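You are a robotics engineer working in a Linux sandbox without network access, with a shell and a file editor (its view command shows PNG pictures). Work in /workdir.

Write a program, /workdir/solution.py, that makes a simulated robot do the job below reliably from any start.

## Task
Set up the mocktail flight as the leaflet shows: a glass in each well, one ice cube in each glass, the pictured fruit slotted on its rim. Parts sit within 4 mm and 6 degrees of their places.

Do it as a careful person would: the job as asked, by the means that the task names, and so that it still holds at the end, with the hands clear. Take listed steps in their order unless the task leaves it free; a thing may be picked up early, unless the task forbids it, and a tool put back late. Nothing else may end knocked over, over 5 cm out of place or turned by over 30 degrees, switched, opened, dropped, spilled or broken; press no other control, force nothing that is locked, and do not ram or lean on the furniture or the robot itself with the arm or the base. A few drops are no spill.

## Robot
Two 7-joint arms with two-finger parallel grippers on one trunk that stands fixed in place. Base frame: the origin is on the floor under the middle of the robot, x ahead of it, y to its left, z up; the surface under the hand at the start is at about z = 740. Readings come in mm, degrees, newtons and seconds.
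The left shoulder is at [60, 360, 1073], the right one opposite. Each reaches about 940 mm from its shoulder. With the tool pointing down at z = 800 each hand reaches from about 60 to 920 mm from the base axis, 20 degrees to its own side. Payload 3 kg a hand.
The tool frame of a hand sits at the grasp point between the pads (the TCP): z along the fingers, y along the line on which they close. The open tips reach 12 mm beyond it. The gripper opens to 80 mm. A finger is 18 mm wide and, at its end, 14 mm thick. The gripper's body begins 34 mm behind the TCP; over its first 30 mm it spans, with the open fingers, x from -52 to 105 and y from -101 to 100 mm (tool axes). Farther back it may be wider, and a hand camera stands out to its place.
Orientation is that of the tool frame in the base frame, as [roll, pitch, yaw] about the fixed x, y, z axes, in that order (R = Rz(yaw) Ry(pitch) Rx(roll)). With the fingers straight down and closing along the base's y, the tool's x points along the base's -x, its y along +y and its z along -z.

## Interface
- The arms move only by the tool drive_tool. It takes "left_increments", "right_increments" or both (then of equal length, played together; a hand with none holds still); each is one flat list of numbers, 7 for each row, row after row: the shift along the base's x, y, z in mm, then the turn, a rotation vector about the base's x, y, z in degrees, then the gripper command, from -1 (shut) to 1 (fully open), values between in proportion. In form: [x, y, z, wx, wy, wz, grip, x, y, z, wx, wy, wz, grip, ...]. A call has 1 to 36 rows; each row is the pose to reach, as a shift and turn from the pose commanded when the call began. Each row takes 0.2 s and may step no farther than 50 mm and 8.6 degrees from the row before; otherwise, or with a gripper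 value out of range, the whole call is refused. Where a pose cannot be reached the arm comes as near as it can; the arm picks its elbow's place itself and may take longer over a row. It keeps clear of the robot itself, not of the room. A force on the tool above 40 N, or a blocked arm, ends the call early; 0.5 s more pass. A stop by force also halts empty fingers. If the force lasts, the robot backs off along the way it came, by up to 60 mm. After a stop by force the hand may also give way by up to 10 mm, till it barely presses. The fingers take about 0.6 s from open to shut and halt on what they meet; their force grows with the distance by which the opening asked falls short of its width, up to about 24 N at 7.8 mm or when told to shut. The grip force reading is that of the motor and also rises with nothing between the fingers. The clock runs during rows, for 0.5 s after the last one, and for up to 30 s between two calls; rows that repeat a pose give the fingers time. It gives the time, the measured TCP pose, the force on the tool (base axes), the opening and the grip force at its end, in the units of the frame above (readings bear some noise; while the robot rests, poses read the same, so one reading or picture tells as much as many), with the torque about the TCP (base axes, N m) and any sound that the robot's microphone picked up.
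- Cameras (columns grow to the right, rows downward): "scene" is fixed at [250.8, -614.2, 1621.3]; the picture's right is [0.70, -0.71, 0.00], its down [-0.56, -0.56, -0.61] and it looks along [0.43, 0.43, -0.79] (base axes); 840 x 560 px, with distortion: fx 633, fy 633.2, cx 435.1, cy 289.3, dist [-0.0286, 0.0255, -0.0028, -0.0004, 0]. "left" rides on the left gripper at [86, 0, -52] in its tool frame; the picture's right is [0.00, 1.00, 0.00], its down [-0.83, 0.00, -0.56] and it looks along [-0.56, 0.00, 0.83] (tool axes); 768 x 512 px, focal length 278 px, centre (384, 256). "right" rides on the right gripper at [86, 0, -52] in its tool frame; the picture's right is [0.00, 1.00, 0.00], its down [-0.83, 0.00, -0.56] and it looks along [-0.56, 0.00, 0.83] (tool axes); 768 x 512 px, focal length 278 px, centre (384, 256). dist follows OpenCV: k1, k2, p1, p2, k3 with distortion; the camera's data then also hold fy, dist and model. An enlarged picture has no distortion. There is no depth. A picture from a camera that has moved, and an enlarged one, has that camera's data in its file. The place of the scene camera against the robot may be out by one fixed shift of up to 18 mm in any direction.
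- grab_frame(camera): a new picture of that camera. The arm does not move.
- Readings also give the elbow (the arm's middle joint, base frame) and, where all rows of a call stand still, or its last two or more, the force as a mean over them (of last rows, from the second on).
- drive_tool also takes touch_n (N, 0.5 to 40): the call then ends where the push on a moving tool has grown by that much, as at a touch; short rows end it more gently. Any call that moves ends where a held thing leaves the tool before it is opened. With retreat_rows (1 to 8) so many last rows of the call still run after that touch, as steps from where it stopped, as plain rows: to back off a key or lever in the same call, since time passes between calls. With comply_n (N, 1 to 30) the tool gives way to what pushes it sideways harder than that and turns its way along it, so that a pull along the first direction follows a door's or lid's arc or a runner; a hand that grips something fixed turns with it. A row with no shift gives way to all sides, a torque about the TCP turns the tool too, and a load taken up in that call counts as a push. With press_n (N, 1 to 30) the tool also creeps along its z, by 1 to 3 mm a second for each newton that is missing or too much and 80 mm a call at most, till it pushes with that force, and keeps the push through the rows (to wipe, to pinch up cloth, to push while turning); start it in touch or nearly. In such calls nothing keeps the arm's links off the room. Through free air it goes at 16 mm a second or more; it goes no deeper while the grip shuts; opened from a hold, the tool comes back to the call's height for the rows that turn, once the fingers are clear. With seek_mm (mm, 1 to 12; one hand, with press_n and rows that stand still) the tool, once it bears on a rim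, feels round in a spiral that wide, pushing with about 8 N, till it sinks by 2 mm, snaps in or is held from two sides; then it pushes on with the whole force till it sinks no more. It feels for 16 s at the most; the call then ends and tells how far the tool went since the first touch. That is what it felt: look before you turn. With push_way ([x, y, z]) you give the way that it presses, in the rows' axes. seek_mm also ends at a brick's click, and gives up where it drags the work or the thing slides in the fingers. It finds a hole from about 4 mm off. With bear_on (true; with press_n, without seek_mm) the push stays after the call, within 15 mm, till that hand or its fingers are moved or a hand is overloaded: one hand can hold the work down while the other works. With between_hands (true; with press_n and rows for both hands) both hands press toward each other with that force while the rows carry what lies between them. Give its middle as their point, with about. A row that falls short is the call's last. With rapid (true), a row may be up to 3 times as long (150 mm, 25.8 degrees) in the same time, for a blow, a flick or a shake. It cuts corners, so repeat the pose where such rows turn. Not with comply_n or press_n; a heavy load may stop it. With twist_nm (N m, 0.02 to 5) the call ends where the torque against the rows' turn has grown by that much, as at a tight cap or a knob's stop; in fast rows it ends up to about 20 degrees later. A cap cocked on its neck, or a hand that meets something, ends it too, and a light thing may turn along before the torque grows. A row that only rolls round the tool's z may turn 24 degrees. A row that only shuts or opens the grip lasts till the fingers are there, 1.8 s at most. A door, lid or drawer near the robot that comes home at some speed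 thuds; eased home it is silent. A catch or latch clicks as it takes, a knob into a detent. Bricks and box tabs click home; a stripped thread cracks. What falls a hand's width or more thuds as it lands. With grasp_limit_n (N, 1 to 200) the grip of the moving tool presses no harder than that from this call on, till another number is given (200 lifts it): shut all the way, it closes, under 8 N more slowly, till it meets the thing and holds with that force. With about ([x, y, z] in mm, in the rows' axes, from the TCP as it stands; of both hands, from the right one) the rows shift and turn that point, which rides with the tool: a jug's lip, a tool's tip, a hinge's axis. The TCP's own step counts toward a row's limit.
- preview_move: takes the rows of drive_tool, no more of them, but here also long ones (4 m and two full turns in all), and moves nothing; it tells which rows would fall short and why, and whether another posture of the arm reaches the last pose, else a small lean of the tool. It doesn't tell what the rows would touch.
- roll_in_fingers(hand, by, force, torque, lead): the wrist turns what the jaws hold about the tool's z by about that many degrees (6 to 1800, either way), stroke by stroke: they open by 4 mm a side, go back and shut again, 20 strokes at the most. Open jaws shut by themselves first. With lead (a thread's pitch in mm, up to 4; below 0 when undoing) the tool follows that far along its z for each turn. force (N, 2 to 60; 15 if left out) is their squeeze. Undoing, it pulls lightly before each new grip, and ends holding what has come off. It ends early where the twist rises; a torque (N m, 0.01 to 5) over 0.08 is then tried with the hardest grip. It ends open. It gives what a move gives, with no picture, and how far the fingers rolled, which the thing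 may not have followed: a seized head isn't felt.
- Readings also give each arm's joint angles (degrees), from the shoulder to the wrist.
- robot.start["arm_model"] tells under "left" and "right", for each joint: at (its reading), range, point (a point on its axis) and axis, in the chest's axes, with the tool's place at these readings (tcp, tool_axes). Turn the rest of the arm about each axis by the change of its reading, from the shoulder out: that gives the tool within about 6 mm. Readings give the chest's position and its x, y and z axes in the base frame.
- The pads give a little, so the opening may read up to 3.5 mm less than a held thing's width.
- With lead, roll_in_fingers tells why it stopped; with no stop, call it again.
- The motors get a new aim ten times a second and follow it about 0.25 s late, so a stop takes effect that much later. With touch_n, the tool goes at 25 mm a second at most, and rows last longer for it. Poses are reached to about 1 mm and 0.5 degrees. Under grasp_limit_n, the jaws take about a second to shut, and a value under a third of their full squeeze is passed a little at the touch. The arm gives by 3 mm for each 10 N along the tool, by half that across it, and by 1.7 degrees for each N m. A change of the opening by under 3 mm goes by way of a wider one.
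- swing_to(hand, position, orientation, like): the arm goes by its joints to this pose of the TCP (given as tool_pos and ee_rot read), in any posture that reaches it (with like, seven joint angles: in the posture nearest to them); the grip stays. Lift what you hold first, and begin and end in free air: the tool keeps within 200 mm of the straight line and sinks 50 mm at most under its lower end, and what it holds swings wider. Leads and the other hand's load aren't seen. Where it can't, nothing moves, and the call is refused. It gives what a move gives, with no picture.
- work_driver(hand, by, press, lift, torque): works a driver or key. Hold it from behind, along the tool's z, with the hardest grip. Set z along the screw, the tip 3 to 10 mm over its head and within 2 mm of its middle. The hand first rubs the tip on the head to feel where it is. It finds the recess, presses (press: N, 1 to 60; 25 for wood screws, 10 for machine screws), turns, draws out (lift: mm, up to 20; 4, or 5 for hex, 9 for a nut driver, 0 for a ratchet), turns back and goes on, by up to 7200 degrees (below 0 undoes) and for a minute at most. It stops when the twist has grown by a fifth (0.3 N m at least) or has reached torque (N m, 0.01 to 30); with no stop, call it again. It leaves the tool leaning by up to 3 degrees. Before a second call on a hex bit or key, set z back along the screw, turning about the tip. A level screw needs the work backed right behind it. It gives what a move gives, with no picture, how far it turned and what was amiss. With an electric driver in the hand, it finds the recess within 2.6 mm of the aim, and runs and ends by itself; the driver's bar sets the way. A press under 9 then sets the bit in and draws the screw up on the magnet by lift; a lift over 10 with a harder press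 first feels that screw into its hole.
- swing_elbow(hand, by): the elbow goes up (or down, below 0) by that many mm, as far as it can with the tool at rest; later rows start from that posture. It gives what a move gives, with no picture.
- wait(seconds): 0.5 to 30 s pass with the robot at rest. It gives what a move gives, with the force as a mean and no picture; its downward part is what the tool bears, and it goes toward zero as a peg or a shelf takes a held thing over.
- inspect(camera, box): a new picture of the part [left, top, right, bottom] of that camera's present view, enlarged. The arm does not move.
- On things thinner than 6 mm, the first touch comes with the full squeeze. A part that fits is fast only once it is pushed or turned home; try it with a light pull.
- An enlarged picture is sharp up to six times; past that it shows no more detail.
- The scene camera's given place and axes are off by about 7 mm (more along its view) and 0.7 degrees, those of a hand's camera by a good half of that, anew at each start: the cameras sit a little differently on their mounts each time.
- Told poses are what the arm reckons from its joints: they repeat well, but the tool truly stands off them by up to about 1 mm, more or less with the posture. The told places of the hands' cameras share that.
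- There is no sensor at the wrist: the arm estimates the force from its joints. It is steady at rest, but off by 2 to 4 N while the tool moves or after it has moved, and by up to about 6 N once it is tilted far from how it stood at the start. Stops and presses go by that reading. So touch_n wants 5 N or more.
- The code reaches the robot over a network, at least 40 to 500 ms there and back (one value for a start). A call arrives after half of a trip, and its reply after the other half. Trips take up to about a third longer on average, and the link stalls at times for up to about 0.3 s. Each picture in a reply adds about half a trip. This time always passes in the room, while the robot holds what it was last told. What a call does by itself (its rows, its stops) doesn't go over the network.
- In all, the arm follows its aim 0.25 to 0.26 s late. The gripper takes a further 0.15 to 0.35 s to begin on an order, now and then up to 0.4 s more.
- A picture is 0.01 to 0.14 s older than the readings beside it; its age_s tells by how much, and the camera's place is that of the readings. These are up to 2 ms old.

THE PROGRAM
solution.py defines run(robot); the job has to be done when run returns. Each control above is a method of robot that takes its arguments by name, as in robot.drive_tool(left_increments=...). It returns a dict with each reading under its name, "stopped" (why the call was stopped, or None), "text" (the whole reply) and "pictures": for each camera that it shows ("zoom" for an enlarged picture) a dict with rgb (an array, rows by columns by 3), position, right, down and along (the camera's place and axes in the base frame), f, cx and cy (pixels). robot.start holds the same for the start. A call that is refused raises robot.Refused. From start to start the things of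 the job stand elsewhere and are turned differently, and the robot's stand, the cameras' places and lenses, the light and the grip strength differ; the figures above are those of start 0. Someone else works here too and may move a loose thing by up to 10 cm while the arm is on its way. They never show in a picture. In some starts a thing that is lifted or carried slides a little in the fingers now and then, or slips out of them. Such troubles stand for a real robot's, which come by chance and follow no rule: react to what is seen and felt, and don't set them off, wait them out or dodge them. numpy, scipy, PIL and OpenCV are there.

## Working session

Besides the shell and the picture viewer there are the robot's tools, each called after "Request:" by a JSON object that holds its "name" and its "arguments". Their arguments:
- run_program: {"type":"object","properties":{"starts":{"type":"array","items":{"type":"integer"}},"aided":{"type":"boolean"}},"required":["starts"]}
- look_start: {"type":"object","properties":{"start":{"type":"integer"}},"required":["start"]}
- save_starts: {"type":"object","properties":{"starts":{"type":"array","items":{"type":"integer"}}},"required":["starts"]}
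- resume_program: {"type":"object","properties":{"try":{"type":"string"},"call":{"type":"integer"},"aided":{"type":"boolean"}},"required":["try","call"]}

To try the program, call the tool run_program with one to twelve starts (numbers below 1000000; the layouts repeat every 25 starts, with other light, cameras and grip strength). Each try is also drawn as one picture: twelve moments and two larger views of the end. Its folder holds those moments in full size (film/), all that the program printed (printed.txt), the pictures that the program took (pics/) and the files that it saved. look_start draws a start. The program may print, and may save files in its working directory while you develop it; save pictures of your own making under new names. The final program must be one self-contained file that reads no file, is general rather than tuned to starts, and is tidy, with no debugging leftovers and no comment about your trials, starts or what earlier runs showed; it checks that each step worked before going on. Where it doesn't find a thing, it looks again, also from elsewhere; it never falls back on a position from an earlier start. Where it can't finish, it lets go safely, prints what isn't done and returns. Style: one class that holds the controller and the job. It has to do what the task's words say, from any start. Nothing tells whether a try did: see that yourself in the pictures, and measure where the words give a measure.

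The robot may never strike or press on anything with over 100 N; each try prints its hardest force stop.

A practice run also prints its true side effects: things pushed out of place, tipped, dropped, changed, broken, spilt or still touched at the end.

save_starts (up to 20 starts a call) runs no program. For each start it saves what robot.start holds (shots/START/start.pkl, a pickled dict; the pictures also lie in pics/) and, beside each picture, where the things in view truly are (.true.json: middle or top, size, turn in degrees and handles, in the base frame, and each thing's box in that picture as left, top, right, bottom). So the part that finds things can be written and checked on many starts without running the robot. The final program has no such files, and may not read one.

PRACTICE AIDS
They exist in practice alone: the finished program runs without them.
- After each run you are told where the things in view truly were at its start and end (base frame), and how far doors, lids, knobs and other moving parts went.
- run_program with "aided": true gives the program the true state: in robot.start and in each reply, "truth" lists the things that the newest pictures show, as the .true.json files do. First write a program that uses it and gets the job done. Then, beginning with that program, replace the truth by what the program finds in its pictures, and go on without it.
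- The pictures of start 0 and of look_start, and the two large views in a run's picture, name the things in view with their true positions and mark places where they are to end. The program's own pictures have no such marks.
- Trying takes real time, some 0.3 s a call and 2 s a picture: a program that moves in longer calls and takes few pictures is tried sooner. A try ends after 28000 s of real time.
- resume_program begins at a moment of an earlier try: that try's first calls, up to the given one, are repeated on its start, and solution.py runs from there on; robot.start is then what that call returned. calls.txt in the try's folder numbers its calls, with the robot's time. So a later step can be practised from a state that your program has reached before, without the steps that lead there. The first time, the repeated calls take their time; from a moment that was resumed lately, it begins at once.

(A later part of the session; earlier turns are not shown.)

```bash
cd /workdir; cat dev/p2_see.py
```

```text
    # ---------------------------------------------------------------- pictures

    def make_view(self, hand, picture, tool, width):
        """A picture with its corrected camera and a mask of what the own hand leaves free."""
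        mount = self.mount[hand]
        view = Record(hand=hand, picture=picture, tool=tool, width=width, rgb=np.asarray(picture["rgb"], np.float32),
                      eye=to_world(tool, mount.pos), axes=(tool.rot @ mount.rot).T,
                      f=picture["f"], centre=np.array([picture["cx"], picture["cy"]]) - 0.5)
        view = self.corrected(view, self.camera_fix[hand])
        view.free = np.pad(np.ones(np.subtract(view.rgb.shape[:2], 8), np.uint8), 4)
        palm_row = self.project(view, to_world(tool, [[20, 0, -34], [24, 0, -60]]))[:, 1].min()
        view.free[max(0, int(palm_row) - 4):] = 0
        for block in self.finger_blocks(width):
            view = self.without(view, to_world(tool, block))
        return view

    def remade(self, views):
        return [self.make_view(view.hand, view.picture, view.tool, view.width) for view in views]

    @staticmethod
    def corrected(view, fix):
        return Record(**{**vars(view), "eye": view.eye + fix[:3] @ view.axes, "axes": turn(fix[3:]) @ view.axes})

    @staticmethod
    def unmasked(view):
        return Record(**{**vars(view), "free": np.ones_like(view.free)})

    def without(self, view, corners):
        """The view with the hull of these corners masked out."""
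        hull = cv2.convexHull(np.round(self.project(view, corners)).astype(np.int32))
        free = cv2.polylines(cv2.fillConvexPoly(view.free.copy(), hull, 0), [hull], True, 0, 7)
        return Record(**{**vars(view), "free": free})

    def look(self, hand, at=None, zoom=2.0):
        """A new view from the hand's camera, enlarged round a point if one is given."""
        if at is None:
            picture = self.robot.grab_frame(camera=hand)["pictures"][hand]
        else:
            mount = self.mount[hand]
            ray = to_local(mount, to_local(self.tool(hand), at))
            half = mount.size / 2 / zoom
            middle = np.clip(mount.size / 2 + mount.f * ray[:2] / ray[2], half, mount.size - half)
            box = [int(v) for v in (*(middle - half), *(middle + half))]
            picture = self.robot.inspect(camera=hand, box=box)["pictures"]["zoom"]
        return self.make_view(hand, picture, self.tool(hand), self.state[hand + "_grip_width"])

    @staticmethod
    def project(view, points):
        rays = (points - view.eye) @ view.axes.T
        return view.centre + view.f * rays[..., :2] / np.maximum(rays[..., 2:], 1.0)

    def shown(self, view, points):
        return sample(view.free, self.project(view, points)[None])[0] > 0

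    def colour_at(self, view, points):
        return np.median(sample(view.rgb, self.project(view, points)[None])[0], axis=0)

    @staticmethod
    def plane(xs, ys, z, cell):
        x, y = np.meshgrid(np.arange(*xs, cell), np.arange(*ys, cell), indexing="ij")
        return np.stack([x, y, np.full(x.shape, z)], -1)

    def mosaic(self, views, z):
        """The level plane z in colour, each cell from the view most nearly above it."""
        cells = self.plane(MAP_X, MAP_Y, z, MAP_CELL)
        image, nearest = np.zeros(cells.shape, np.float32), np.full(cells.shape[:2], np.inf)
        for view in views:
            pixels = self.project(view, cells)
            distance = np.linalg.norm((cells - view.eye)[..., :2], axis=-1)
            better = (sample(view.free, pixels) > 0) & (distance < nearest)
            image[better] = sample(cv2.GaussianBlur(view.rgb, (0, 0), 1.0), pixels)[better]
            nearest[better] = distance[better]
        return cells, image

    @staticmethod
    def warmth(rgb):
        return np.log((rgb[..., 0] + 5) / (rgb[..., 2] + 5))

    # ---------------------------------------------------------------- shapes

    @staticmethod
    def finger_blocks(width):
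        blocks = []
        for side in (-1, 1):
            pad = lattice((-9, 9), (-0.5, 15), (-6, 12))
            shank = np.vstack([lattice((-10, 10), (7, 16), (-6,)), lattice((-11, 11), (14, 28), (-28, -36))])
            blocks += [(block + [0, width / 2, 0]) * [1, side, 1] for block in (pad, shank)]
        return blocks

    @staticmethod
    def fruit_profile(kind):
        """The convex outline of a fruit in its middle plane."""
        fruit = FRUITS[kind]
        if fruit.wedge:
            across = np.linspace(-fruit.radius, fruit.radius, 11)
            top = [(0, y, 18 - 6 * (y / fruit.radius) ** 2) for y in across]
            return np.array([(0, -8.5, -30), *top, (0, 8.5, -30)])
        angles = np.radians(np.linspace(-168, 168, 29))
        return np.stack([0 * angles, fruit.radius * np.sin(angles), fruit.radius * np.cos(angles) - 3], 1)

    def corners(self, kind):
        """Points whose hull is the part."""
        if kind == "glass":
            return np.vstack([circle([0, 0, 0], GLASS_RADIUS + 0.5), circle([0, 0, -GLASS_HEIGHT], 24)])
        if kind == "cube":
            corner = CUBE_HALF + CUBE_ROUNDING * (unit(lattice((0, 1), (0, 1), (0, 1))[1:]) - 1)
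            return np.vstack([corner * signs for signs in lattice((-1, 1), (-1, 1), (-1, 1))])
        return np.vstack([self.fruit_profile(kind) + [side * FRUIT_HALF_THICKNESS, 0, 0] for side in (-1, 1)])

    @staticmethod
    def silhouette(corners, eye):
        along = unit(corners.mean(0) - eye)
        right = unit(np.cross(along, [0.31, 0.83, 0.17]))
        rays = (corners - eye) @ np.array([right, np.cross(along, right), along]).T
        flat = (1000 * rays[:, :2] / rays[:, 2:]).astype(np.float32)
        return corners[cv2.convexHull(flat, clockwise=True, returnPoints=False)[:, 0]]

    @staticmethod
    def averted(rows, eye):
        """Those points of a top edge whose wall is turned away from the eye, so that the edge is sharp."""
        outward = np.cross(rows[:, 3:6], UP)
        return rows[((rows[:, :3] - eye) * outward).sum(1) > -5]

    def edges_of(self, kind, eye):
        """The edges that a thing shows to an eye, both in the thing's frame."""
        if kind == "glass":
            inner, outer = (circle([0, 0, 0], radius, 40) for radius in RIM_RADII)
            return np.vstack([curve(inner, LIGHTER, 4), curve(outer, DARKER, 4)])
        if kind == "cube":
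            return curve(self.silhouette(self.corners(kind), eye), LIGHTER, 1.5)
        if kind == "board":
            x, y = BOARD_HALF
            rows = [self.averted(curve([(-x, -y, 0), (x, -y, 0), (x, y, 0), (-x, y, 0)], WARMER, 9), eye)]
            for well in range(6):
                hole = circle([WELL_PITCH * (well - 2.5), WELL_Y, 0], WELL_RADIUS, 24)
                rows.append(self.averted(curve(hole[::-1], (0.8, 0.5, 0.2), 6), eye))
            round_pictures = ((0, 14.4, (0, 0.8, 0.6)), (2, 14.9, (0, 1, 0)),
                              (3, 14.5, (-0.6, 0.8, 0)), (4, 14.6, (0, 0.7, 0.7)))
            for well, radius, tint in round_pictures:
                rows.append(curve(circle([WELL_PITCH * (well - 2.5), PICTURE_Y, 0.7], radius, 24), tint, 6))
            return np.vstack(rows)
        if kind == "rack":
            x, y = RACK_HALF
            top = FIN_TOP - RACK_TOP
            rows = [self.averted(curve([(-x, -y, 0), (x, -y, 0), (x, y, 0), (-x, y, 0)], (0.9, 0.3, -0.2), 4), eye)]
            for fin, side in product(FIN_YS, (-1.5, 1.5)):
                ends = [(-FIN_HALF, fin + side, top), (FIN_HALF, fin + side, top)]
                rows.append(self.averted(curve(ends if side < 0 else ends[::-1], ANY, 6, closed=False), eye))
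            return np.vstack(rows)
        outline = curve(self.silhouette(self.corners(kind), eye), ANY, 2)
        rows = [outline[(abs(outline[:, 1]) > 5) | (outline[:, 2] > 0)]]
        if abs(eye[0]) > 0.2 * np.linalg.norm(eye):
            face = [np.sign(eye[0]) * FRUIT_HALF_THICKNESS, 0, 0]
            mouth = self.fruit_profile(kind)[0, 2]
            slot = [(0, -4.6, mouth), (0, -2.1, mouth + 6), (0, -2.1, 0),
                    (0, 2.1, 0), (0, 2.1, mouth + 6), (0, 4.6, mouth)]
            rows.append(curve(np.add(slot, face), ANY, 2, closed=False))
        return np.vstack(rows)

    @staticmethod
    def pad_edges():
        """The edges of the black pads of the fully open fingers, in the tool frame."""
        lines = (((8.8, 49.3, 7), (8.8, 49.3, -5)), ((7, 47.75, -6), (-7, 47.75, -6)),
                 ((-8.8, 47.5, -5.4), (-8.8, 42.5, -5.4)), ((6.5, 42.5, 11.5), (6.5, 48.5, 11.5)))
        return np.vstack([curve(np.multiply(ends, [1, side, 1])[::-side], DARKER, 1.2, closed=False)
                          for ends in lines for side in (-1, 1)])

    # ---------------------------------------------------------------- fitting shapes to pictures

    def trace(self, view, frame, rows):
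        """Where edge rows fall in the picture, and the direction there toward their outside."""
        pixels = self.project(view, to_world(frame, rows[:, :3]))
        along = unit(self.project(view, to_world(frame, rows[:, :3] + 0.3 * rows[:, 3:6])) - pixels)
        return pixels, np.stack([-along[:, 1], along[:, 0]], 1)

    @staticmethod
    def contrast(change, tints):
        return np.where(tints.any(-1), (change * tints).sum(-1), np.linalg.norm(change, axis=-1))

    def find_edges(self, view, frame, rows, reach):
        """For each edge row, the best edge in the picture within reach (mm) across it."""
        pixels, outward = self.trace(view, frame, rows)
        scale = view.f / np.median((to_world(frame, rows[:, :3]) - view.eye) @ view.axes[2])
        span = max(1.5, reach * scale)
        steps = np.arange(-np.ceil(span) - 2, np.ceil(span) + 2.1, 0.5)
        lines = pixels[:, None] + outward[:, None] * steps[:, None]
        along = outward[:, None, ::-1] * [1, -1]
        profiles = sum(sample(view.rgb, lines + k * along) for k in (-1.5, 0, 1.5)) / 3
        change = -10 * gaussian_filter1d(profiles, 2, axis=1, order=1)
        strength = self.contrast(change, rows[:, None, 6:])
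        peaks = (strength >= np.roll(strength, 1, 1)) & (strength >= np.roll(strength, -1, 1))
        merit = np.where(peaks & (abs(steps) <= span), strength * np.exp(-0.7 * (steps / span) ** 2), 0)
        best = np.clip(merit.argmax(1), 1, len(steps) - 2)
        before, top, after = (strength[np.arange(len(best)), best + k] for k in (-1, 0, 1))
        offset = steps[best] + 0.25 * np.clip((before - after) / (before - 2 * top + after - 1e-6), -1, 1)
        seen = sample(view.free, pixels[None])[0] > 0
        sharp = seen & (merit.max(1) > 0) & (top > 7)
        return Record(pixels=pixels + outward * offset[:, None], outward=outward, span=span, scale=scale, seen=seen, sharp=sharp,
                      close=sharp & (abs(offset) < max(1.1, 0.7 * scale)))

    def align(self, scene, start, spread, reach):
        """Parameters for which scene(parameters), a list of view, frame and edge rows, meets the pictures' edges."""
        found = [self.find_edges(*sight, reach) for sight in scene(start)]

        def gaps(parameters):
            return np.concatenate([
                ((self.project(view, to_world(frame, rows[:, :3])) - edges.pixels) * edges.outward).sum(1)[edges.sharp]
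                for (view, frame, rows), edges in zip(scene(parameters), found)])

        gap = gaps(start)
        slopes = np.stack([(gaps(start + 0.01 * way) - gap) / 0.01 for way in np.eye(len(start))], 1)
        tolerance = np.concatenate([np.full(edges.sharp.sum(), edges.span / 4) for edges in found])
        trust = np.concatenate([np.full(edges.sharp.sum(), 12 / len(edges.sharp) / max(0.3, 0.15 * edges.scale) ** 2)
                                for edges in found])
        step = np.zeros(len(start))
        for slack in (4, 2, 1, 1, 1):
            weighted = slopes.T * trust / (1 + ((gap + slopes @ step) / (slack * tolerance)) ** 2)
            step = -np.linalg.solve(weighted @ slopes + np.diag(spread ** -2), weighted @ gap + start * spread ** -2)
        return start + step

    def search(self, view, frame, rows, shifts, blur):
        """Edge contrast of a shape for each of many shifts; blur is the edges' tolerated error in pixels."""
        outward = self.trace(view, frame, rows)[1] * 1.2 * blur
        pixels = self.project(view, to_world(frame, rows[:, :3]) + shifts[:, None])
        image = cv2.GaussianBlur(view.rgb, (0, 0), 0.6 * blur)
        merit = np.tanh(self.contrast(sample(image, pixels - outward) - sample(image, pixels + outward), rows[:, 6:]) / 45)
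        seen = sample(view.free, pixels) > 0
        return (merit * seen).sum(1) / np.maximum(seen.sum(1), len(rows) / 3)

    def fit(self, view, thing, within=0.0, yaws=(0,), spread=(20, 20, 0.01, 0.01, 0.01, 20), squash=1.0):
        """The thing where the view shows it, with the share of its edges that were found as its quality.

        It is sought so far round and at these turns; spread tells how freely it may shift and turn from there.
        """
        def edges_shown(pose):
            return self.edges_of(thing.kind, to_local(pose, view.eye)) * [1, squash, 1, 1, squash, 1, 1, 1, 1]

        if within:
            step = max(1.0, within / 14)
            shifts = lattice(*[np.arange(-within, within + 0.1, step)] * 2, (0,))
            blur = max(1.2, 0.7 * step * view.f / np.linalg.norm(thing.pos - view.eye))
            trials = []
            for yaw in yaws:
                trial = Record(kind=thing.kind, pos=thing.pos, rot=yawed(yaw) @ thing.rot)
                merit = self.search(view, trial, edges_shown(trial), shifts, blur)
                trial.pos, trial.merit = thing.pos + shifts[merit.argmax()], merit.max()
                trials.append(trial)
            thing = max(trials, key=lambda trial: trial.merit)

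        def posed(change):
            return Record(kind=thing.kind, pos=thing.pos + change[:3], rot=turn(change[3:]) @ thing.rot, well=None)

        change = np.zeros(6)
        for reach in (2.2, 1.4, 0.8):
            rows = edges_shown(posed(change))
            change = self.align(lambda c: [(view, posed(c), rows)], change, np.array(spread, float), reach)
        result = posed(change)
        edges = self.find_edges(view, result, rows, 1.1)
        result.seen = edges.seen.mean()
        result.quality = edges.close.sum() / max(edges.seen.sum(), 20)
        return result

    # ---------------------------------------------------------------- finding things

    def find_rectangle(self, cells, likeness, half, kind):
        """The rectangle of this size that is most like on the inside and least on the outside of each side."""
        size = int(np.hypot(*likeness.shape))
        a, b = (int(round(h / MAP_CELL)) for h in half)
        best = None
        for yaw in np.arange(0, 180, 1.5):
            warp = cv2.getRotationMatrix2D((likeness.shape[1] / 2, likeness.shape[0] / 2), -yaw, 1)
            warp[:, 2] += (size - np.array(likeness.shape[::-1])) / 2
            turned = cv2.warpAffine(likeness.astype(np.float32), warp, (size, size))
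            sides = []
            for axis, reach, band in ((0, a, cv2.blur(turned, (2 * b - 9, 3))), (1, b, cv2.blur(turned, (3, 2 * a - 9)))):
                step = np.roll(band, 2, axis) - np.roll(band, -2, axis)
                sides += [np.roll(step, -reach, axis), -np.roll(step, reach, axis)]
            merit = (sum(sides) + np.minimum(sides[0], sides[1]) + np.minimum(sides[2], sides[3])) / 6
            _, top, _, spot = cv2.minMaxLoc(merit)
            if best is None or top > best.quality:
                column, row = cv2.invertAffineTransform(warp) @ [*spot, 1]
                best = thing_at(kind, cells[0, 0] + MAP_CELL * np.array([row, column, 0]), wrap(yaw, 180))
                best.quality = top
        return best

    def calibrate_on_pads(self, view):
        """A first correction of a hand's camera, from where it sees its own finger pads."""
        shifts = lattice(np.arange(-13, 13.1), np.arange(-13, 13.1), np.arange(-21, 21.1, 1.5))
        merit = self.search(self.unmasked(view), view.tool, self.pad_edges(), -shifts @ view.axes, 3.0)
        self.camera_fix[view.hand] = self.camera_fix[view.hand] + [*shifts[merit.argmax()], 0, 0, 0]

    def calibrate_on_board(self, views, pad_views):
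        """Corrects both cameras and the board's pose together, from the pads and the board's edges."""
        first = {hand: 3 + 6 * k for k, hand in enumerate(SIDE)}
        sights = [(view, self.edges_of("board", to_local(self.board, view.eye))) for view in views]
        pads, pad_views = self.pad_edges(), [self.unmasked(view) for view in pad_views]

        def board(p):
            return thing_at("board", self.board.pos + [p[0], p[1], 0], yaw_of(self.board.rot) + p[2])

        def scene(p):
            def fixed(view):
                return self.corrected(view, p[first[view.hand]:][:6])
            return ([(fixed(view), board(p), rows) for view, rows in sights]
                    + [(fixed(view), view.tool, pads) for view in pad_views])

        p = np.zeros(15)
        for reach in (5, 3, 2, 1, 0.7):
            p = self.align(scene, p, np.array([20, 20, 5] + [5, 5, 5, 0.5, 0.5, 0.5] * 2), reach)
        self.board = board(p)
        for hand in SIDE:
            self.camera_fix[hand] = self.camera_fix[hand] + p[first[hand]:][:6]

    def best_fit(self, views, thing, **options):
        """The fit in the better of the two views that show the thing most fully and squarely."""
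        def merit(view):
            rows = self.edges_of(thing.kind, to_local(thing, view.eye))
            return self.shown(view, to_world(thing, rows[:, :3])).mean() - apart(view.eye, thing.pos) / 1500
        fits = [self.fit(view, thing, **options) for view in sorted(views, key=merit)[-2:]]
        return max(fits, key=lambda fit: fit.quality + 0.3 * fit.seen)

    def find_board(self, views):
        cells, image = self.mosaic(views, BOARD_TOP)
        rough = self.find_rectangle(cells, np.clip((self.warmth(image) - 0.2) / 0.3, 0, 1), BOARD_HALF, "board")
        ways = [thing_at("board", rough.pos, yaw_of(rough.rot) + half_turn) for half_turn in (0, 180)]
        if self.placed:
            ways = [max(ways, key=lambda way: way.rot[:, 0] @ self.board.rot[:, 0])]
        board = max((self.best_fit(views, way, within=6, yaws=(-1, 0, 1)) for way in ways), key=lambda b: b.quality)
        return board if rough.quality > 0.25 and board.quality > 0.35 else None

    def find_furnishings(self, views):
        """Notes the table's outline, the rack, the tray and the leaflet."""
        cells, image = self.mosaic(views, RACK_TOP)
        warmth, light = self.warmth(image), image.mean(-1)
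        inner = (abs(cells[..., 0] - 780) < 200) & (abs(cells[..., 1]) < 450) & (light > 0)
        cloth = np.percentile(warmth[inner], 30)
        blue = cv2.morphologyEx(np.uint8((warmth < cloth + 0.14) & (light > 0)), cv2.MORPH_OPEN, np.ones((7, 7)))
        outline = max(cv2.findContours(blue, cv2.RETR_EXTERNAL, cv2.CHAIN_APPROX_SIMPLE)[0], key=cv2.contourArea)
        outline = cv2.convexHull(outline)
        self.table = cells[outline[:, 0, 1], outline[:, 0, 0], :2].astype(np.float32)
        on_table = cv2.erode(cv2.fillConvexPoly(np.zeros_like(blue), outline, 1), np.ones((7, 7))) > 0
        beside_board = (abs(to_local(self.board, cells)[..., :2]) > np.add(BOARD_HALF, 6)).any(-1)
        bare = np.clip((warmth - cloth - 0.08) / 0.2, 0, 1) * on_table * beside_board
        shade = np.log((image[..., 0] + 5) / np.median(image[..., 0][blue > 0]))

        rough = self.find_rectangle(cells, bare * np.clip(shade / 0.3 + 0.3, 0, 1), RACK_HALF, "rack")
        self.rack = self.best_fit(views, rough, within=6, yaws=(-2, -1, 0, 1, 2)) if rough.quality > 0.25 else None

        behind = cells[..., 0] > self.board.pos[0] + 40
        paper = cv2.morphologyEx(((bare > 0.6) & (shade > 0.35) & behind).astype(np.uint8), cv2.MORPH_OPEN, np.ones((5, 5)))
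        count, labels, stats, _ = cv2.connectedComponentsWithStats(cv2.dilate(paper, np.ones((3, 3))))
        self.leaflet = None
        if count > 1 and stats[1:, cv2.CC_STAT_WIDTH].max() > 60:
            sheet = labels == 1 + stats[1:, cv2.CC_STAT_AREA].argmax()
            columns = np.flatnonzero(sheet.any(0))
            front = cells[sheet[:, columns].argmax(0), columns]
            middle = front[len(front) // 4:-(len(front) // 4)]
            line = np.polyfit(middle[:, 1], middle[:, 0], 1)
            foot = front[abs(np.polyval(line, front[:, 1]) - front[:, 0]) < 12]
            if len(foot) > 40:
                self.leaflet = thing_at("leaflet", foot.mean(0), -np.degrees(np.arctan(line[0])))
                self.leaflet.half_width = apart(foot[0], foot[-1]) / 2 + 4

        metal = np.clip((warmth - cloth - 0.08) / 0.1, 0, 1) * on_table * beside_board
        if self.rack:
            metal *= (abs(to_local(self.rack, cells)[..., :2]) > np.add(RACK_HALF, 6)).any(-1)
        if self.leaflet:
            metal *= to_local(self.leaflet, cells)[..., 0] < -10
        tray = self.find_rectangle(cells, metal, TRAY_HALF, "tray")
        self.tray = tray if tray.quality > 0.2 else None

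    def spots(self, view, z, channel, radii, merit_of, least):
        """Places on the plane z where the picture, read at these radii all round, has the sought look."""
        reach = 1.2 * (view.eye[2] - z)
        cells = self.plane(view.eye[0] + np.array([-0.7, 0.8]) * reach, view.eye[1] + np.array([-1, 1]) * reach, z, 1.0)
        pixels = self.project(view, cells)
        image = np.log(sample(cv2.GaussianBlur(channel, (0, 0), 0.6), pixels) + 12)
        image[sample(view.free, pixels) == 0] = np.nan
        merit = np.zeros(image.shape)
        for direction in circle([0, 0, 0], 1, 24)[:, :2]:
            rings = [np.roll(image, tuple(-np.round(direction * radius).astype(int)), (0, 1)) for radius in radii]
            merit += np.nan_to_num(np.clip(merit_of(*rings), -0.3, 1)) / 24
        return cells[(merit > least) & (merit == maximum_filter(merit, 21))]

    @staticmethod
    def distinct(things, gap):
        kept = []
        for thing in sorted(things, key=lambda t: -t.quality):
            if all(apart(thing.pos, other.pos) > gap for other in kept):
                kept.append(thing)
        return kept

    def on_table(self, point, margin):
        return cv2.pointPolygonTest(self.table, (float(point[0]), float(point[1])), True) > margin

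    def ground(self, point):
        """Height of the surface on which a thing at this place lies."""
        for base, half, z in ((self.board, BOARD_HALF, BOARD_TOP), (self.rack, RACK_HALF, RACK_TOP),
                              (self.tray, TRAY_HALF, TRAY_FLOOR)):
            if base and (abs(to_local(base, point)[:2]) < half).all():
                return z
        return TABLE

    def find_glasses(self, views):
        """The glasses that stand beside the board, by their dark rims."""
        rough = [thing_at("glass", spot) for view in views
                 for spot in self.spots(view, TABLE + GLASS_HEIGHT, view.rgb.mean(-1), (20.5, 24, 27.5),
                                        lambda inside, rim, outside: (np.minimum(inside, outside) - rim) / 0.2, 0.4)]
        fits = [self.best_fit(views, glass, within=4) for glass in self.distinct(rough, 5)
                if self.on_table(glass.pos, 0) and self.ground(glass.pos) != BOARD_TOP]
        return self.distinct([glass for glass in fits if glass.quality > 0.6], 45)

    def is_icy(self, view, cube):
        colour = self.colour_at(view, to_world(cube, lattice((-6, 0, 6), (-6, 0, 6), (8,))))
        return colour.min() > 0.68 * colour.max() and colour.min() > 60

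    def find_cubes(self, views):
        """The cubes that lie in the open, as small white patches."""
        rough = [thing_at("cube", at_height(spot, self.ground(spot) + CUBE_HALF[2])) for view in views
                 for spot in self.spots(view, TABLE + 13, cv2.GaussianBlur(view.rgb.min(-1), (0, 0), 1.5), (0, 7, 21),
                                        lambda middle, inside, outside: (np.minimum(middle, inside) - outside) / 0.7, 0.33)
                 if self.on_table(spot, -10) and self.is_icy(view, thing_at("cube", spot - 3 * UP))]
        fits = [self.best_fit(views, cube, within=7, yaws=range(-45, 45, 10)) for cube in self.distinct(rough, 7)]
        return self.distinct([cube for cube in fits if cube.quality > 0.87], 20)

    def fruit_likeness(self, view, fruit, shifts):
        """How well the colours of peel and flesh suit this fruit, for each shift of it; not a number where hidden."""
        profile = self.fruit_profile(fruit.kind)
        top = profile[(abs(profile[:, 1]) < 17) & (profile[:, 2] > 0)]
        eye = unit(to_local(fruit, view.eye))
        face = [np.sign(eye[0]) * FRUIT_HALF_THICKNESS, 0, 0]
        patches = ((np.vstack([top + [x, 0, 0] for x in (-2, 2)]), FRUITS[fruit.kind].peel, eye[2] > 0.5),
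                   (np.vstack([top * share + face for share in (0.3, 0.55)]), FRUITS[fruit.kind].flesh, abs(eye[0]) > 0.4))
        likeness = []
        for points, colour, faces_eye in patches:
            pixels = self.project(view, to_world(fruit, points) + shifts[:, None])
            match = self.colour_match(sample(view.rgb, pixels), colour).mean(1)
            likeness.append(np.where(faces_eye & (sample(view.free, pixels) > 0).all(1), match, np.nan))
        return likeness

    @staticmethod
    def colour_match(rgb, colour):
        """Near one where the hue is that of the colour, with leeway in brightness and saturation."""
        off = cv2.cvtColor(np.float32(rgb) / 255, cv2.COLOR_RGB2HSV) - colour
        leeway = 25 if colour[0] > 70 else 13
        return np.exp(-(wrap(off[..., 0], 360) / leeway) ** 2 - (off[..., 1] / 0.3) ** 2 - (off[..., 2] / 0.45) ** 2)

    def find_fruits(self, views):
        """The fruit on the rack's fins, by their colours and outlines."""
        if not self.rack:
            return []
        shifts = np.outer(np.arange(-FIN_HALF, FIN_HALF + 1), self.rack.rot[:, 0])
        found = []
        for kind, y in product(FRUITS, FIN_YS):
            fruit = thing_at(kind, at_height(to_world(self.rack, [0, y, 0]), FIN_TOP), yaw_of(self.rack.rot))
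            looks = np.array([self.fruit_likeness(view, fruit, shifts) for view in views if apart(view.eye, fruit.pos) < 330])
            merit = ((np.nansum(looks, 0) + 0.1) / (np.isfinite(looks).sum(0) + 0.3)).prod(0)
            for peak in np.flatnonzero((merit > 0.1) & (merit == maximum_filter(merit, 15))):
                fit = self.best_fit(views, thing_at(kind, fruit.pos + shifts[peak], yaw_of(fruit.rot)), within=4)
                if fit.quality > 0.55:
                    found.append((merit[peak] * fit.quality ** 2, fit))
        fruits = []
        for _, fit in sorted(found, key=lambda pair: -pair[0]):
            if all(fit.kind != other.kind and apart(fit.pos, other.pos) > 14 for other in fruits):
                fruits.append(fit)
        return fruits
```

```bash
cd /workdir; cat dev/p3_plan.py
```

```text
    # ---------------------------------------------------------------- planning

    @staticmethod
    def body_points():
        """Points on the hand behind its fingers, in the tool's frame."""
        blocks = (((-19, 19), (-102, 102), (-48, -34), 7), ((-23, 23), (-102, 102), (-100, -55), 9),
                  ((-52, -31), (-18, 18), (-82, -47), 6), ((20, 64), (-24, 24), (-95, -55), 10),
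                  ((64, 110), (-24, 24), (-95, -38), 8), ((-45, 45), (-45, 45), (-207, -105), 15))
        points = []
        for *spans, spacing in blocks:
            block = lattice(*(np.linspace(a, b, round((b - a) / spacing) + 1) for a, b in spans))
            points.append(block[((block == block.min(0)) | (block == block.max(0))).any(1)])
        return np.vstack(points)

    @staticmethod
    def finger_points(opening):
        x, out, z, side = lattice((-9, -3, 3, 9), (0, 0.33, 0.67, 1), np.arange(12, -31, -6), (-1, 1)).T
        y = opening / 2 + 15 * out + np.interp(z, (-30, -6), (13, 0))
        return np.stack([x, side * y, z], 1)

    @staticmethod
    def wrist_points(hand, pos, rot):
        """Points under the wrist, which is wide on its inner side, for the postures that the arm may choose."""
        along = rot[:, 2]
        flange = pos - HAND_LENGTH * along
        across = unit(np.cross(flange - SHOULDER * [1, SIDE[hand], 1], along))
        balls = np.outer((0, -45, -90), SIDE[hand] * across) - WRIST_OFFSET * np.cross(along, across)
        balls = np.vstack([balls @ turn(SIDE[hand] * swing * along).T for swing in (-20, 10, 40, 70)])
        underside = unit(np.vstack([-UP, circle(-UP, 0.6, 6), circle(-UP, 2.5, 10)]))
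        return (flange + balls[:, None] + WRIST_RADIUS * underside).reshape(-1, 3)

    def well(self, index, z=WELL_FLOOR, along=0.0):
        return to_world(self.board, [WELL_PITCH * (index - 2.5) + along, WELL_Y, z - BOARD_TOP])

    def place_for(self, kind, index):
        """The part as the leaflet shows it at this well."""
        rim = WELL_FLOOR + GLASS_HEIGHT
        z = rim - GLASS_DEPTH + CUBE_HALF[2] if kind == "cube" else rim
        place = thing_at(kind, self.well(index, z, FRUIT_SEAT * (kind in FRUITS)), wrap(yaw_of(self.board.rot) + 90, 180))
        place.well = index
        return place

    def block_of(self, part):
        if part.kind == "glass" and lean_of(part.rot) < 15:
            return [*part.pos[:2], 0, 0, 0, GLASS_RADIUS + 0.5, part.pos[2]]
        level = thing_at(part.kind, part.pos, yaw_of(part.rot))
        corners = to_local(level, to_world(part, self.corners(part.kind)))
        low, high = corners.min(0), corners.max(0)
        return self.block_on(level, (low + high)[:2] / 2, (high - low)[:2] / 2, part.pos[2] + high[2])

    @staticmethod
    def block_on(frame, middle, half, top):
        return [*to_world(frame, [*middle, 0])[:2], yaw_of(frame.rot), *half, 0, top]

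    def board_blocks(self):
        return [self.block_on(self.board, (0, 0), BOARD_HALF, BOARD_TOP),
                self.block_on(self.board, (-BOARD_HALF[0] - HANDLE_HALF[0], 0), HANDLE_HALF, BOARD_TOP)]

    def furnishing_blocks(self):
        """Upright blocks round all but the board and the parts: x, y, yaw, two half sizes, rounding and top."""
        blocks = [[800, side * (max(side * self.table[:, 1]) + 230), 0, 600, 200, 0, 1500] for side in (-1, 1)]
        if self.rack:
            blocks.append(self.block_on(self.rack, (0, 0), RACK_HALF, RACK_TOP))
            blocks += [self.block_on(self.rack, (0, y), (FIN_HALF, 2), FIN_TOP) for y in FIN_YS]
        if self.tray:
            x, y = TRAY_HALF
            blocks.append(self.block_on(self.tray, (0, 0), TRAY_HALF, TABLE))
            for a, b in product((-1, 1), (-1, 1)):
                rim = (((x - 3, 0), (5, y - 14)), ((0, y - 3), (x - 14, 5)), ((x - 9, y - 9), (5, 5)))
                blocks += [self.block_on(self.tray, np.multiply(middle, (a, b)), half, TRAY_TOP) for middle, half in rim]
        if self.leaflet:
            blocks += [self.block_on(self.leaflet, (back + 100, 0), (100, self.leaflet.half_width), TABLE + height)
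                       for back, height in ((-4, 45), (22, 100), (54, 260))]
        return blocks

    def obstacles(self, but=None):
        parts = [part for part in self.loose if part is not but]
        parts += [self.place_for(*key) for key in self.placed if not (but and key == (but.kind, but.well))]
        return np.array(self.furnishing_blocks() + self.board_blocks() + [self.block_of(part) for part in parts])

    @staticmethod
    def room_beside(points, blocks):
        """Level distance of each point from each block, below zero over it."""
        dx, dy = (points[:, None, k] - blocks[:, k] for k in (0, 1))
        cos, sin = np.cos(np.radians(blocks[:, 2])), np.sin(np.radians(blocks[:, 2]))
        a, b = abs(cos * dx + sin * dy) - blocks[:, 3], abs(cos * dy - sin * dx) - blocks[:, 4]
        return np.hypot(np.maximum(a, 0), np.maximum(b, 0)) + np.minimum(np.maximum(a, b), 0) - blocks[:, 5]

    def clearance(self, points, blocks):
        beside, above = self.room_beside(points, blocks), points[:, 2:] - blocks[:, 6]
        return np.hypot(np.maximum(beside, 0), np.maximum(above, 0)).min(initial=99)

    def strain(self, hand, pos, rot):
        """Zero for a pose that the arm takes with ease, rising toward its limits, and infinite beyond them."""
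        arm = pos - SHOULDER * [1, SIDE[hand], 1]
        along = rot[:, 2]
        flange = arm - HAND_LENGTH * along
        wrist = flange - WRIST_OFFSET * unit(flange - flange @ along * along)
        span = np.linalg.norm(wrist)
        at_wrist = np.arccos(np.clip((FOREARM ** 2 + span ** 2 - UPPER_ARM ** 2) / (2 * FOREARM * span), -1, 1))
        bend = np.degrees(np.arccos(wrist @ along / span) - at_wrist) - FOREARM_KINK
        outward = SIDE[hand] * (self.winding(hand, rot) - np.degrees(np.arctan2(arm[1], arm[0])))
        sideways = abs(along @ unit(np.cross(UP, arm)))
        shares = np.array([(span - 685) / 27, (-19 - bend) / 10, (-12 - outward) / 10,
                           (outward - 30) / 170, (sideways - 0.3) / 0.27])
        return np.inf if shares.max() > 1 else 2 * (np.maximum(shares, 0) ** 2).sum()

    @staticmethod
    def width_of(kind):
        if kind in FRUITS:
            return 2 * FRUITS[kind].radius
        return {"glass": 2 * GLASS_RADIUS, "cube": 2 * CUBE_HALF[0], "web": WELL_PITCH - 2 * WELL_RADIUS}[kind]

    @staticmethod
    def fingertip_drop(rot, opening=0.0):
        return -(lattice((-9, 9), (-opening / 2 - 10, opening / 2 + 10), (12,)) @ rot[2]).min()

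    def ways_to_hold(self, part, picking):
        """Heading, tilt, height of the tool over the part's origin, opening and drawback of each possible grip."""
        width, yaw = self.width_of(part.kind), wrap(yaw_of(part.rot), 180)
        for tilt in TILTS:
            if part.kind == "glass":
                yield from ((heading, tilt, -4, width + 14, 0) for heading in range(-96, 97, 6))
            elif part.kind == "web":
                yield yaw, tilt, self.fingertip_drop(tool_rot(0, tilt)) - 6.5, width + 16, 0
            elif part.kind in FRUITS:
                yield yaw, tilt, 18 if FRUITS[part.kind].wedge else 5, width + 12, 0
            else:
                flush = CUBE_HALF[2] + self.fingertip_drop(tool_rot(0, tilt))
                slants, depths = ((0, -12, 12, -24, 24), (15, 7)) if picking else ((0,), (15,))
                for side, slant, depth in product(range(0, 360, 90), slants, depths):
                    drawback = abs(slant) / 8 + (depth < 10) * (2 + tilt / 10)
                    yield yaw + side + slant, tilt, flush - depth, width + 11 + abs(slant) / 3.3, drawback

    def all_grips(self, part, blocks, picking):
        """The grips for which a hand has room and reach where the part is, the cheapest first."""
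        rim = WELL_FLOOR + GLASS_HEIGHT
        over_glass = part.well is not None and part.kind != "glass"
        near = blocks[(self.room_beside(part.pos[None], blocks)[0] < 200) & (blocks[:, 6] > (rim + 8) * over_glass)]
        grips = []
        for heading, tilt, rise, opening, drawback in self.ways_to_hold(part, picking):
            rot, pos = tool_rot(heading, tilt), at_height(part.pos, rim + 17 if over_glass else part.pos[2] + rise)
            strains = {hand: max(self.strain(hand, pos, rot), self.strain(hand, at_height(pos, rim + 88), rot)) for hand in SIDE}
            if min(strains.values()) == np.inf:
                continue
            hand_room = self.clearance(np.vstack([self.body, self.finger_points(opening)]) @ rot.T + pos, near)
            for hand in (hand for hand in SIDE if strains[hand] < np.inf):
                room = min(hand_room, self.clearance(self.wrist_points(hand, pos, rot), blocks))
                cost = drawback + strains[hand] + (max(0, 11 - room) / 4) ** 2 + abs(tilt - 30) / 30
                if room > 2.5:
                    grips.append(Record(hand=hand, heading=heading, tilt=tilt, rise=rise, opening=opening, cost=cost))
        return sorted(grips, key=lambda grip: grip.cost)

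    def grips(self, part, blocks, picking):
        """The best grip for each hand and tilt."""
        return {(grip.hand, grip.tilt): grip for grip in self.all_grips(part, blocks, picking)[::-1]}

    def grip_to_turn(self, glass, angle):
        """A grip in which the glass can be turned in its well, and how much of the angle it allows."""
        grips = self.all_grips(glass, self.obstacles(but=glass), picking=True)
        pairs = [(a, b) for a in grips for b in grips if (a.hand, a.tilt) == (b.hand, b.tilt)]
        if not pairs:
            raise RuntimeError("no hand has room to turn the glass")
        a, b = min(pairs, key=lambda pair: pair[0].cost + pair[1].cost + abs(pair[1].heading - pair[0].heading - angle) / 3)
        return a, np.clip(angle, b.heading - a.heading - 3, b.heading - a.heading + 3)

    @staticmethod
    def link(picks, puts):
        """The cheapest two grips, one to pick up and one to put down, that share hand and tilt."""
        legs = [Record(pick=picks[key], put=puts[key], cost=picks[key].cost + puts[key].cost) for key in picks if key in puts]
        return min(legs, key=lambda leg: leg.cost, default=Record(cost=np.inf))

    def resting_places(self, part, blocks):
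        """Free places where the part can stand for a while: on the table, or for a fruit on the rack."""
        if part.kind in FRUITS:
            places = [thing_at(part.kind, at_height(to_world(self.rack, [x, y, 0]), FIN_TOP), yaw_of(self.rack.rot))
                      for x in (-36, 0, 36) for y in FIN_YS if self.rack]
            return [place for place in places if all(apart(place.pos, other.pos) > 25 for other in self.loose)]
        spots = lattice(range(560, 821, 15), range(-330, 331, 15), (TABLE,))
        room = self.room_beside(spots, blocks).min(1) - self.width_of(part.kind) / 2
        merit = np.minimum(room, 55) - 0.25 * abs(spots[:, 1]) - 0.1 * abs(spots[:, 0] - 690)
        chosen = []
        for k in np.argsort(-merit):
            if room[k] > 16 and self.on_table(spots[k], 50) and all(apart(spots[k], spot) > 44 for spot in chosen):
                chosen.append(spots[k])
        return [thing_at(part.kind, spot - UP * self.corners(part.kind)[:, 2].min()) for spot in chosen[:14]]

    def plan(self, parts, goal):
        """The part that is best taken to the goal, and its way there as pairs of leg and place."""
        puts = self.grips(goal, self.obstacles(), picking=False)
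        picks = [self.grips(part, self.obstacles(but=part), picking=True) for part in parts]
        legs = [self.link(grips, puts) for grips in picks]
        plans = [Record(part=part, way=[(leg, goal)], cost=leg.cost) for part, leg in zip(parts, legs)]
        blocks = self.obstacles(but=parts[0] if len(parts) == 1 else None)
        for tried, rest in enumerate(self.resting_places(goal, blocks)):
            if min(plan.cost for plan in plans) < RELAY_COST + tried:
                break
            there = self.grips(rest, blocks, picking=False)
            onward = self.link(there, puts)
            for part, grips in zip(parts, picks):
                leg = self.link(grips, there)
                plans.append(Record(part=part, way=[(leg, rest), (onward, goal)], cost=leg.cost + onward.cost + RELAY_COST))
        return self.cheapest(plans)

    @staticmethod
    def cheapest(plans):
        best = min(plans, key=lambda plan: plan.cost, default=Record(cost=np.inf))
        if best.cost == np.inf:
            raise RuntimeError("no hand has room and reach for it")
        return best

    def is_near(self, part, points, gap):
        return self.clearance(points, np.array([self.block_of(part)])) < gap

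    def plan_aside(self, parts, swept):
        """The part that is best moved out of a space, and its way to a resting place."""
        plans = []
        for part in parts:
            blocks = self.obstacles(but=part)
            picks = self.grips(part, blocks, picking=True)
            for rest in [rest for rest in self.resting_places(part, blocks) if not self.is_near(rest, swept, 15)][:4]:
                leg = self.link(picks, self.grips(rest, blocks, picking=False))
                plans.append(Record(part=part, way=[(leg, rest)], cost=leg.cost))
        return self.cheapest(plans)

    def plan_pull(self, pull):
        """The web by which the board is best pulled, the grip on it, and points of the space that arm and board sweep."""
        outline = to_world(self.board, lattice(np.linspace(-1, 1, 55), (-1, 1), (-1,)) * [*BOARD_HALF, 19])
        fixed = np.array(self.furnishing_blocks() + [self.block_of(part) for part in self.loose if part.kind in FRUITS])
        plans = []
        for between in (0.5, 1.5, 2.5, 3.5, 4.5):
            web = thing_at("web", self.well(between, BOARD_TOP), yaw_of(self.board.rot) + 90)
            for grip in self.all_grips(web, fixed, picking=True):
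                pos, rot = web.pos + grip.rise * UP, tool_rot(grip.heading, grip.tilt)
                points = np.vstack([self.body @ rot.T + pos, self.wrist_points(grip.hand, pos, rot), outline])
                swept = np.vstack([points - [back, 0, 0] for back in np.linspace(0, pull, 4)])
                in_the_way = sum(self.is_near(part, swept, 5) for part in self.loose)
                if self.clearance(swept, fixed) > 2:
                    plans.append(Record(web=web, grip=grip, swept=swept, cost=grip.cost + 3 * abs(between - 2.5) + 2 * in_the_way))
        return self.cheapest(plans)

    def pull_needed(self):
        """How far the board has to come toward the robot for every well to be in easy reach."""
        def cost(pull):
            places = [self.place_for(kind, index) for index, kind in enumerate(FRUITS)]
            places += [self.place_for("cube", index) for index in range(6)]
            return max(min(self.strain(hand, at_height(place.pos, TABLE + 100) - [pull, 0, 0], tool_rot(yaw_of(place.rot), 38))
                           for hand in SIDE) for place in places)
        if cost(0) < 1.6:
            return 0
        return next((pull for pull in range(15, 91, 3) if cost(pull) < (1.0 if pull < 45 else np.inf)), 45)
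```

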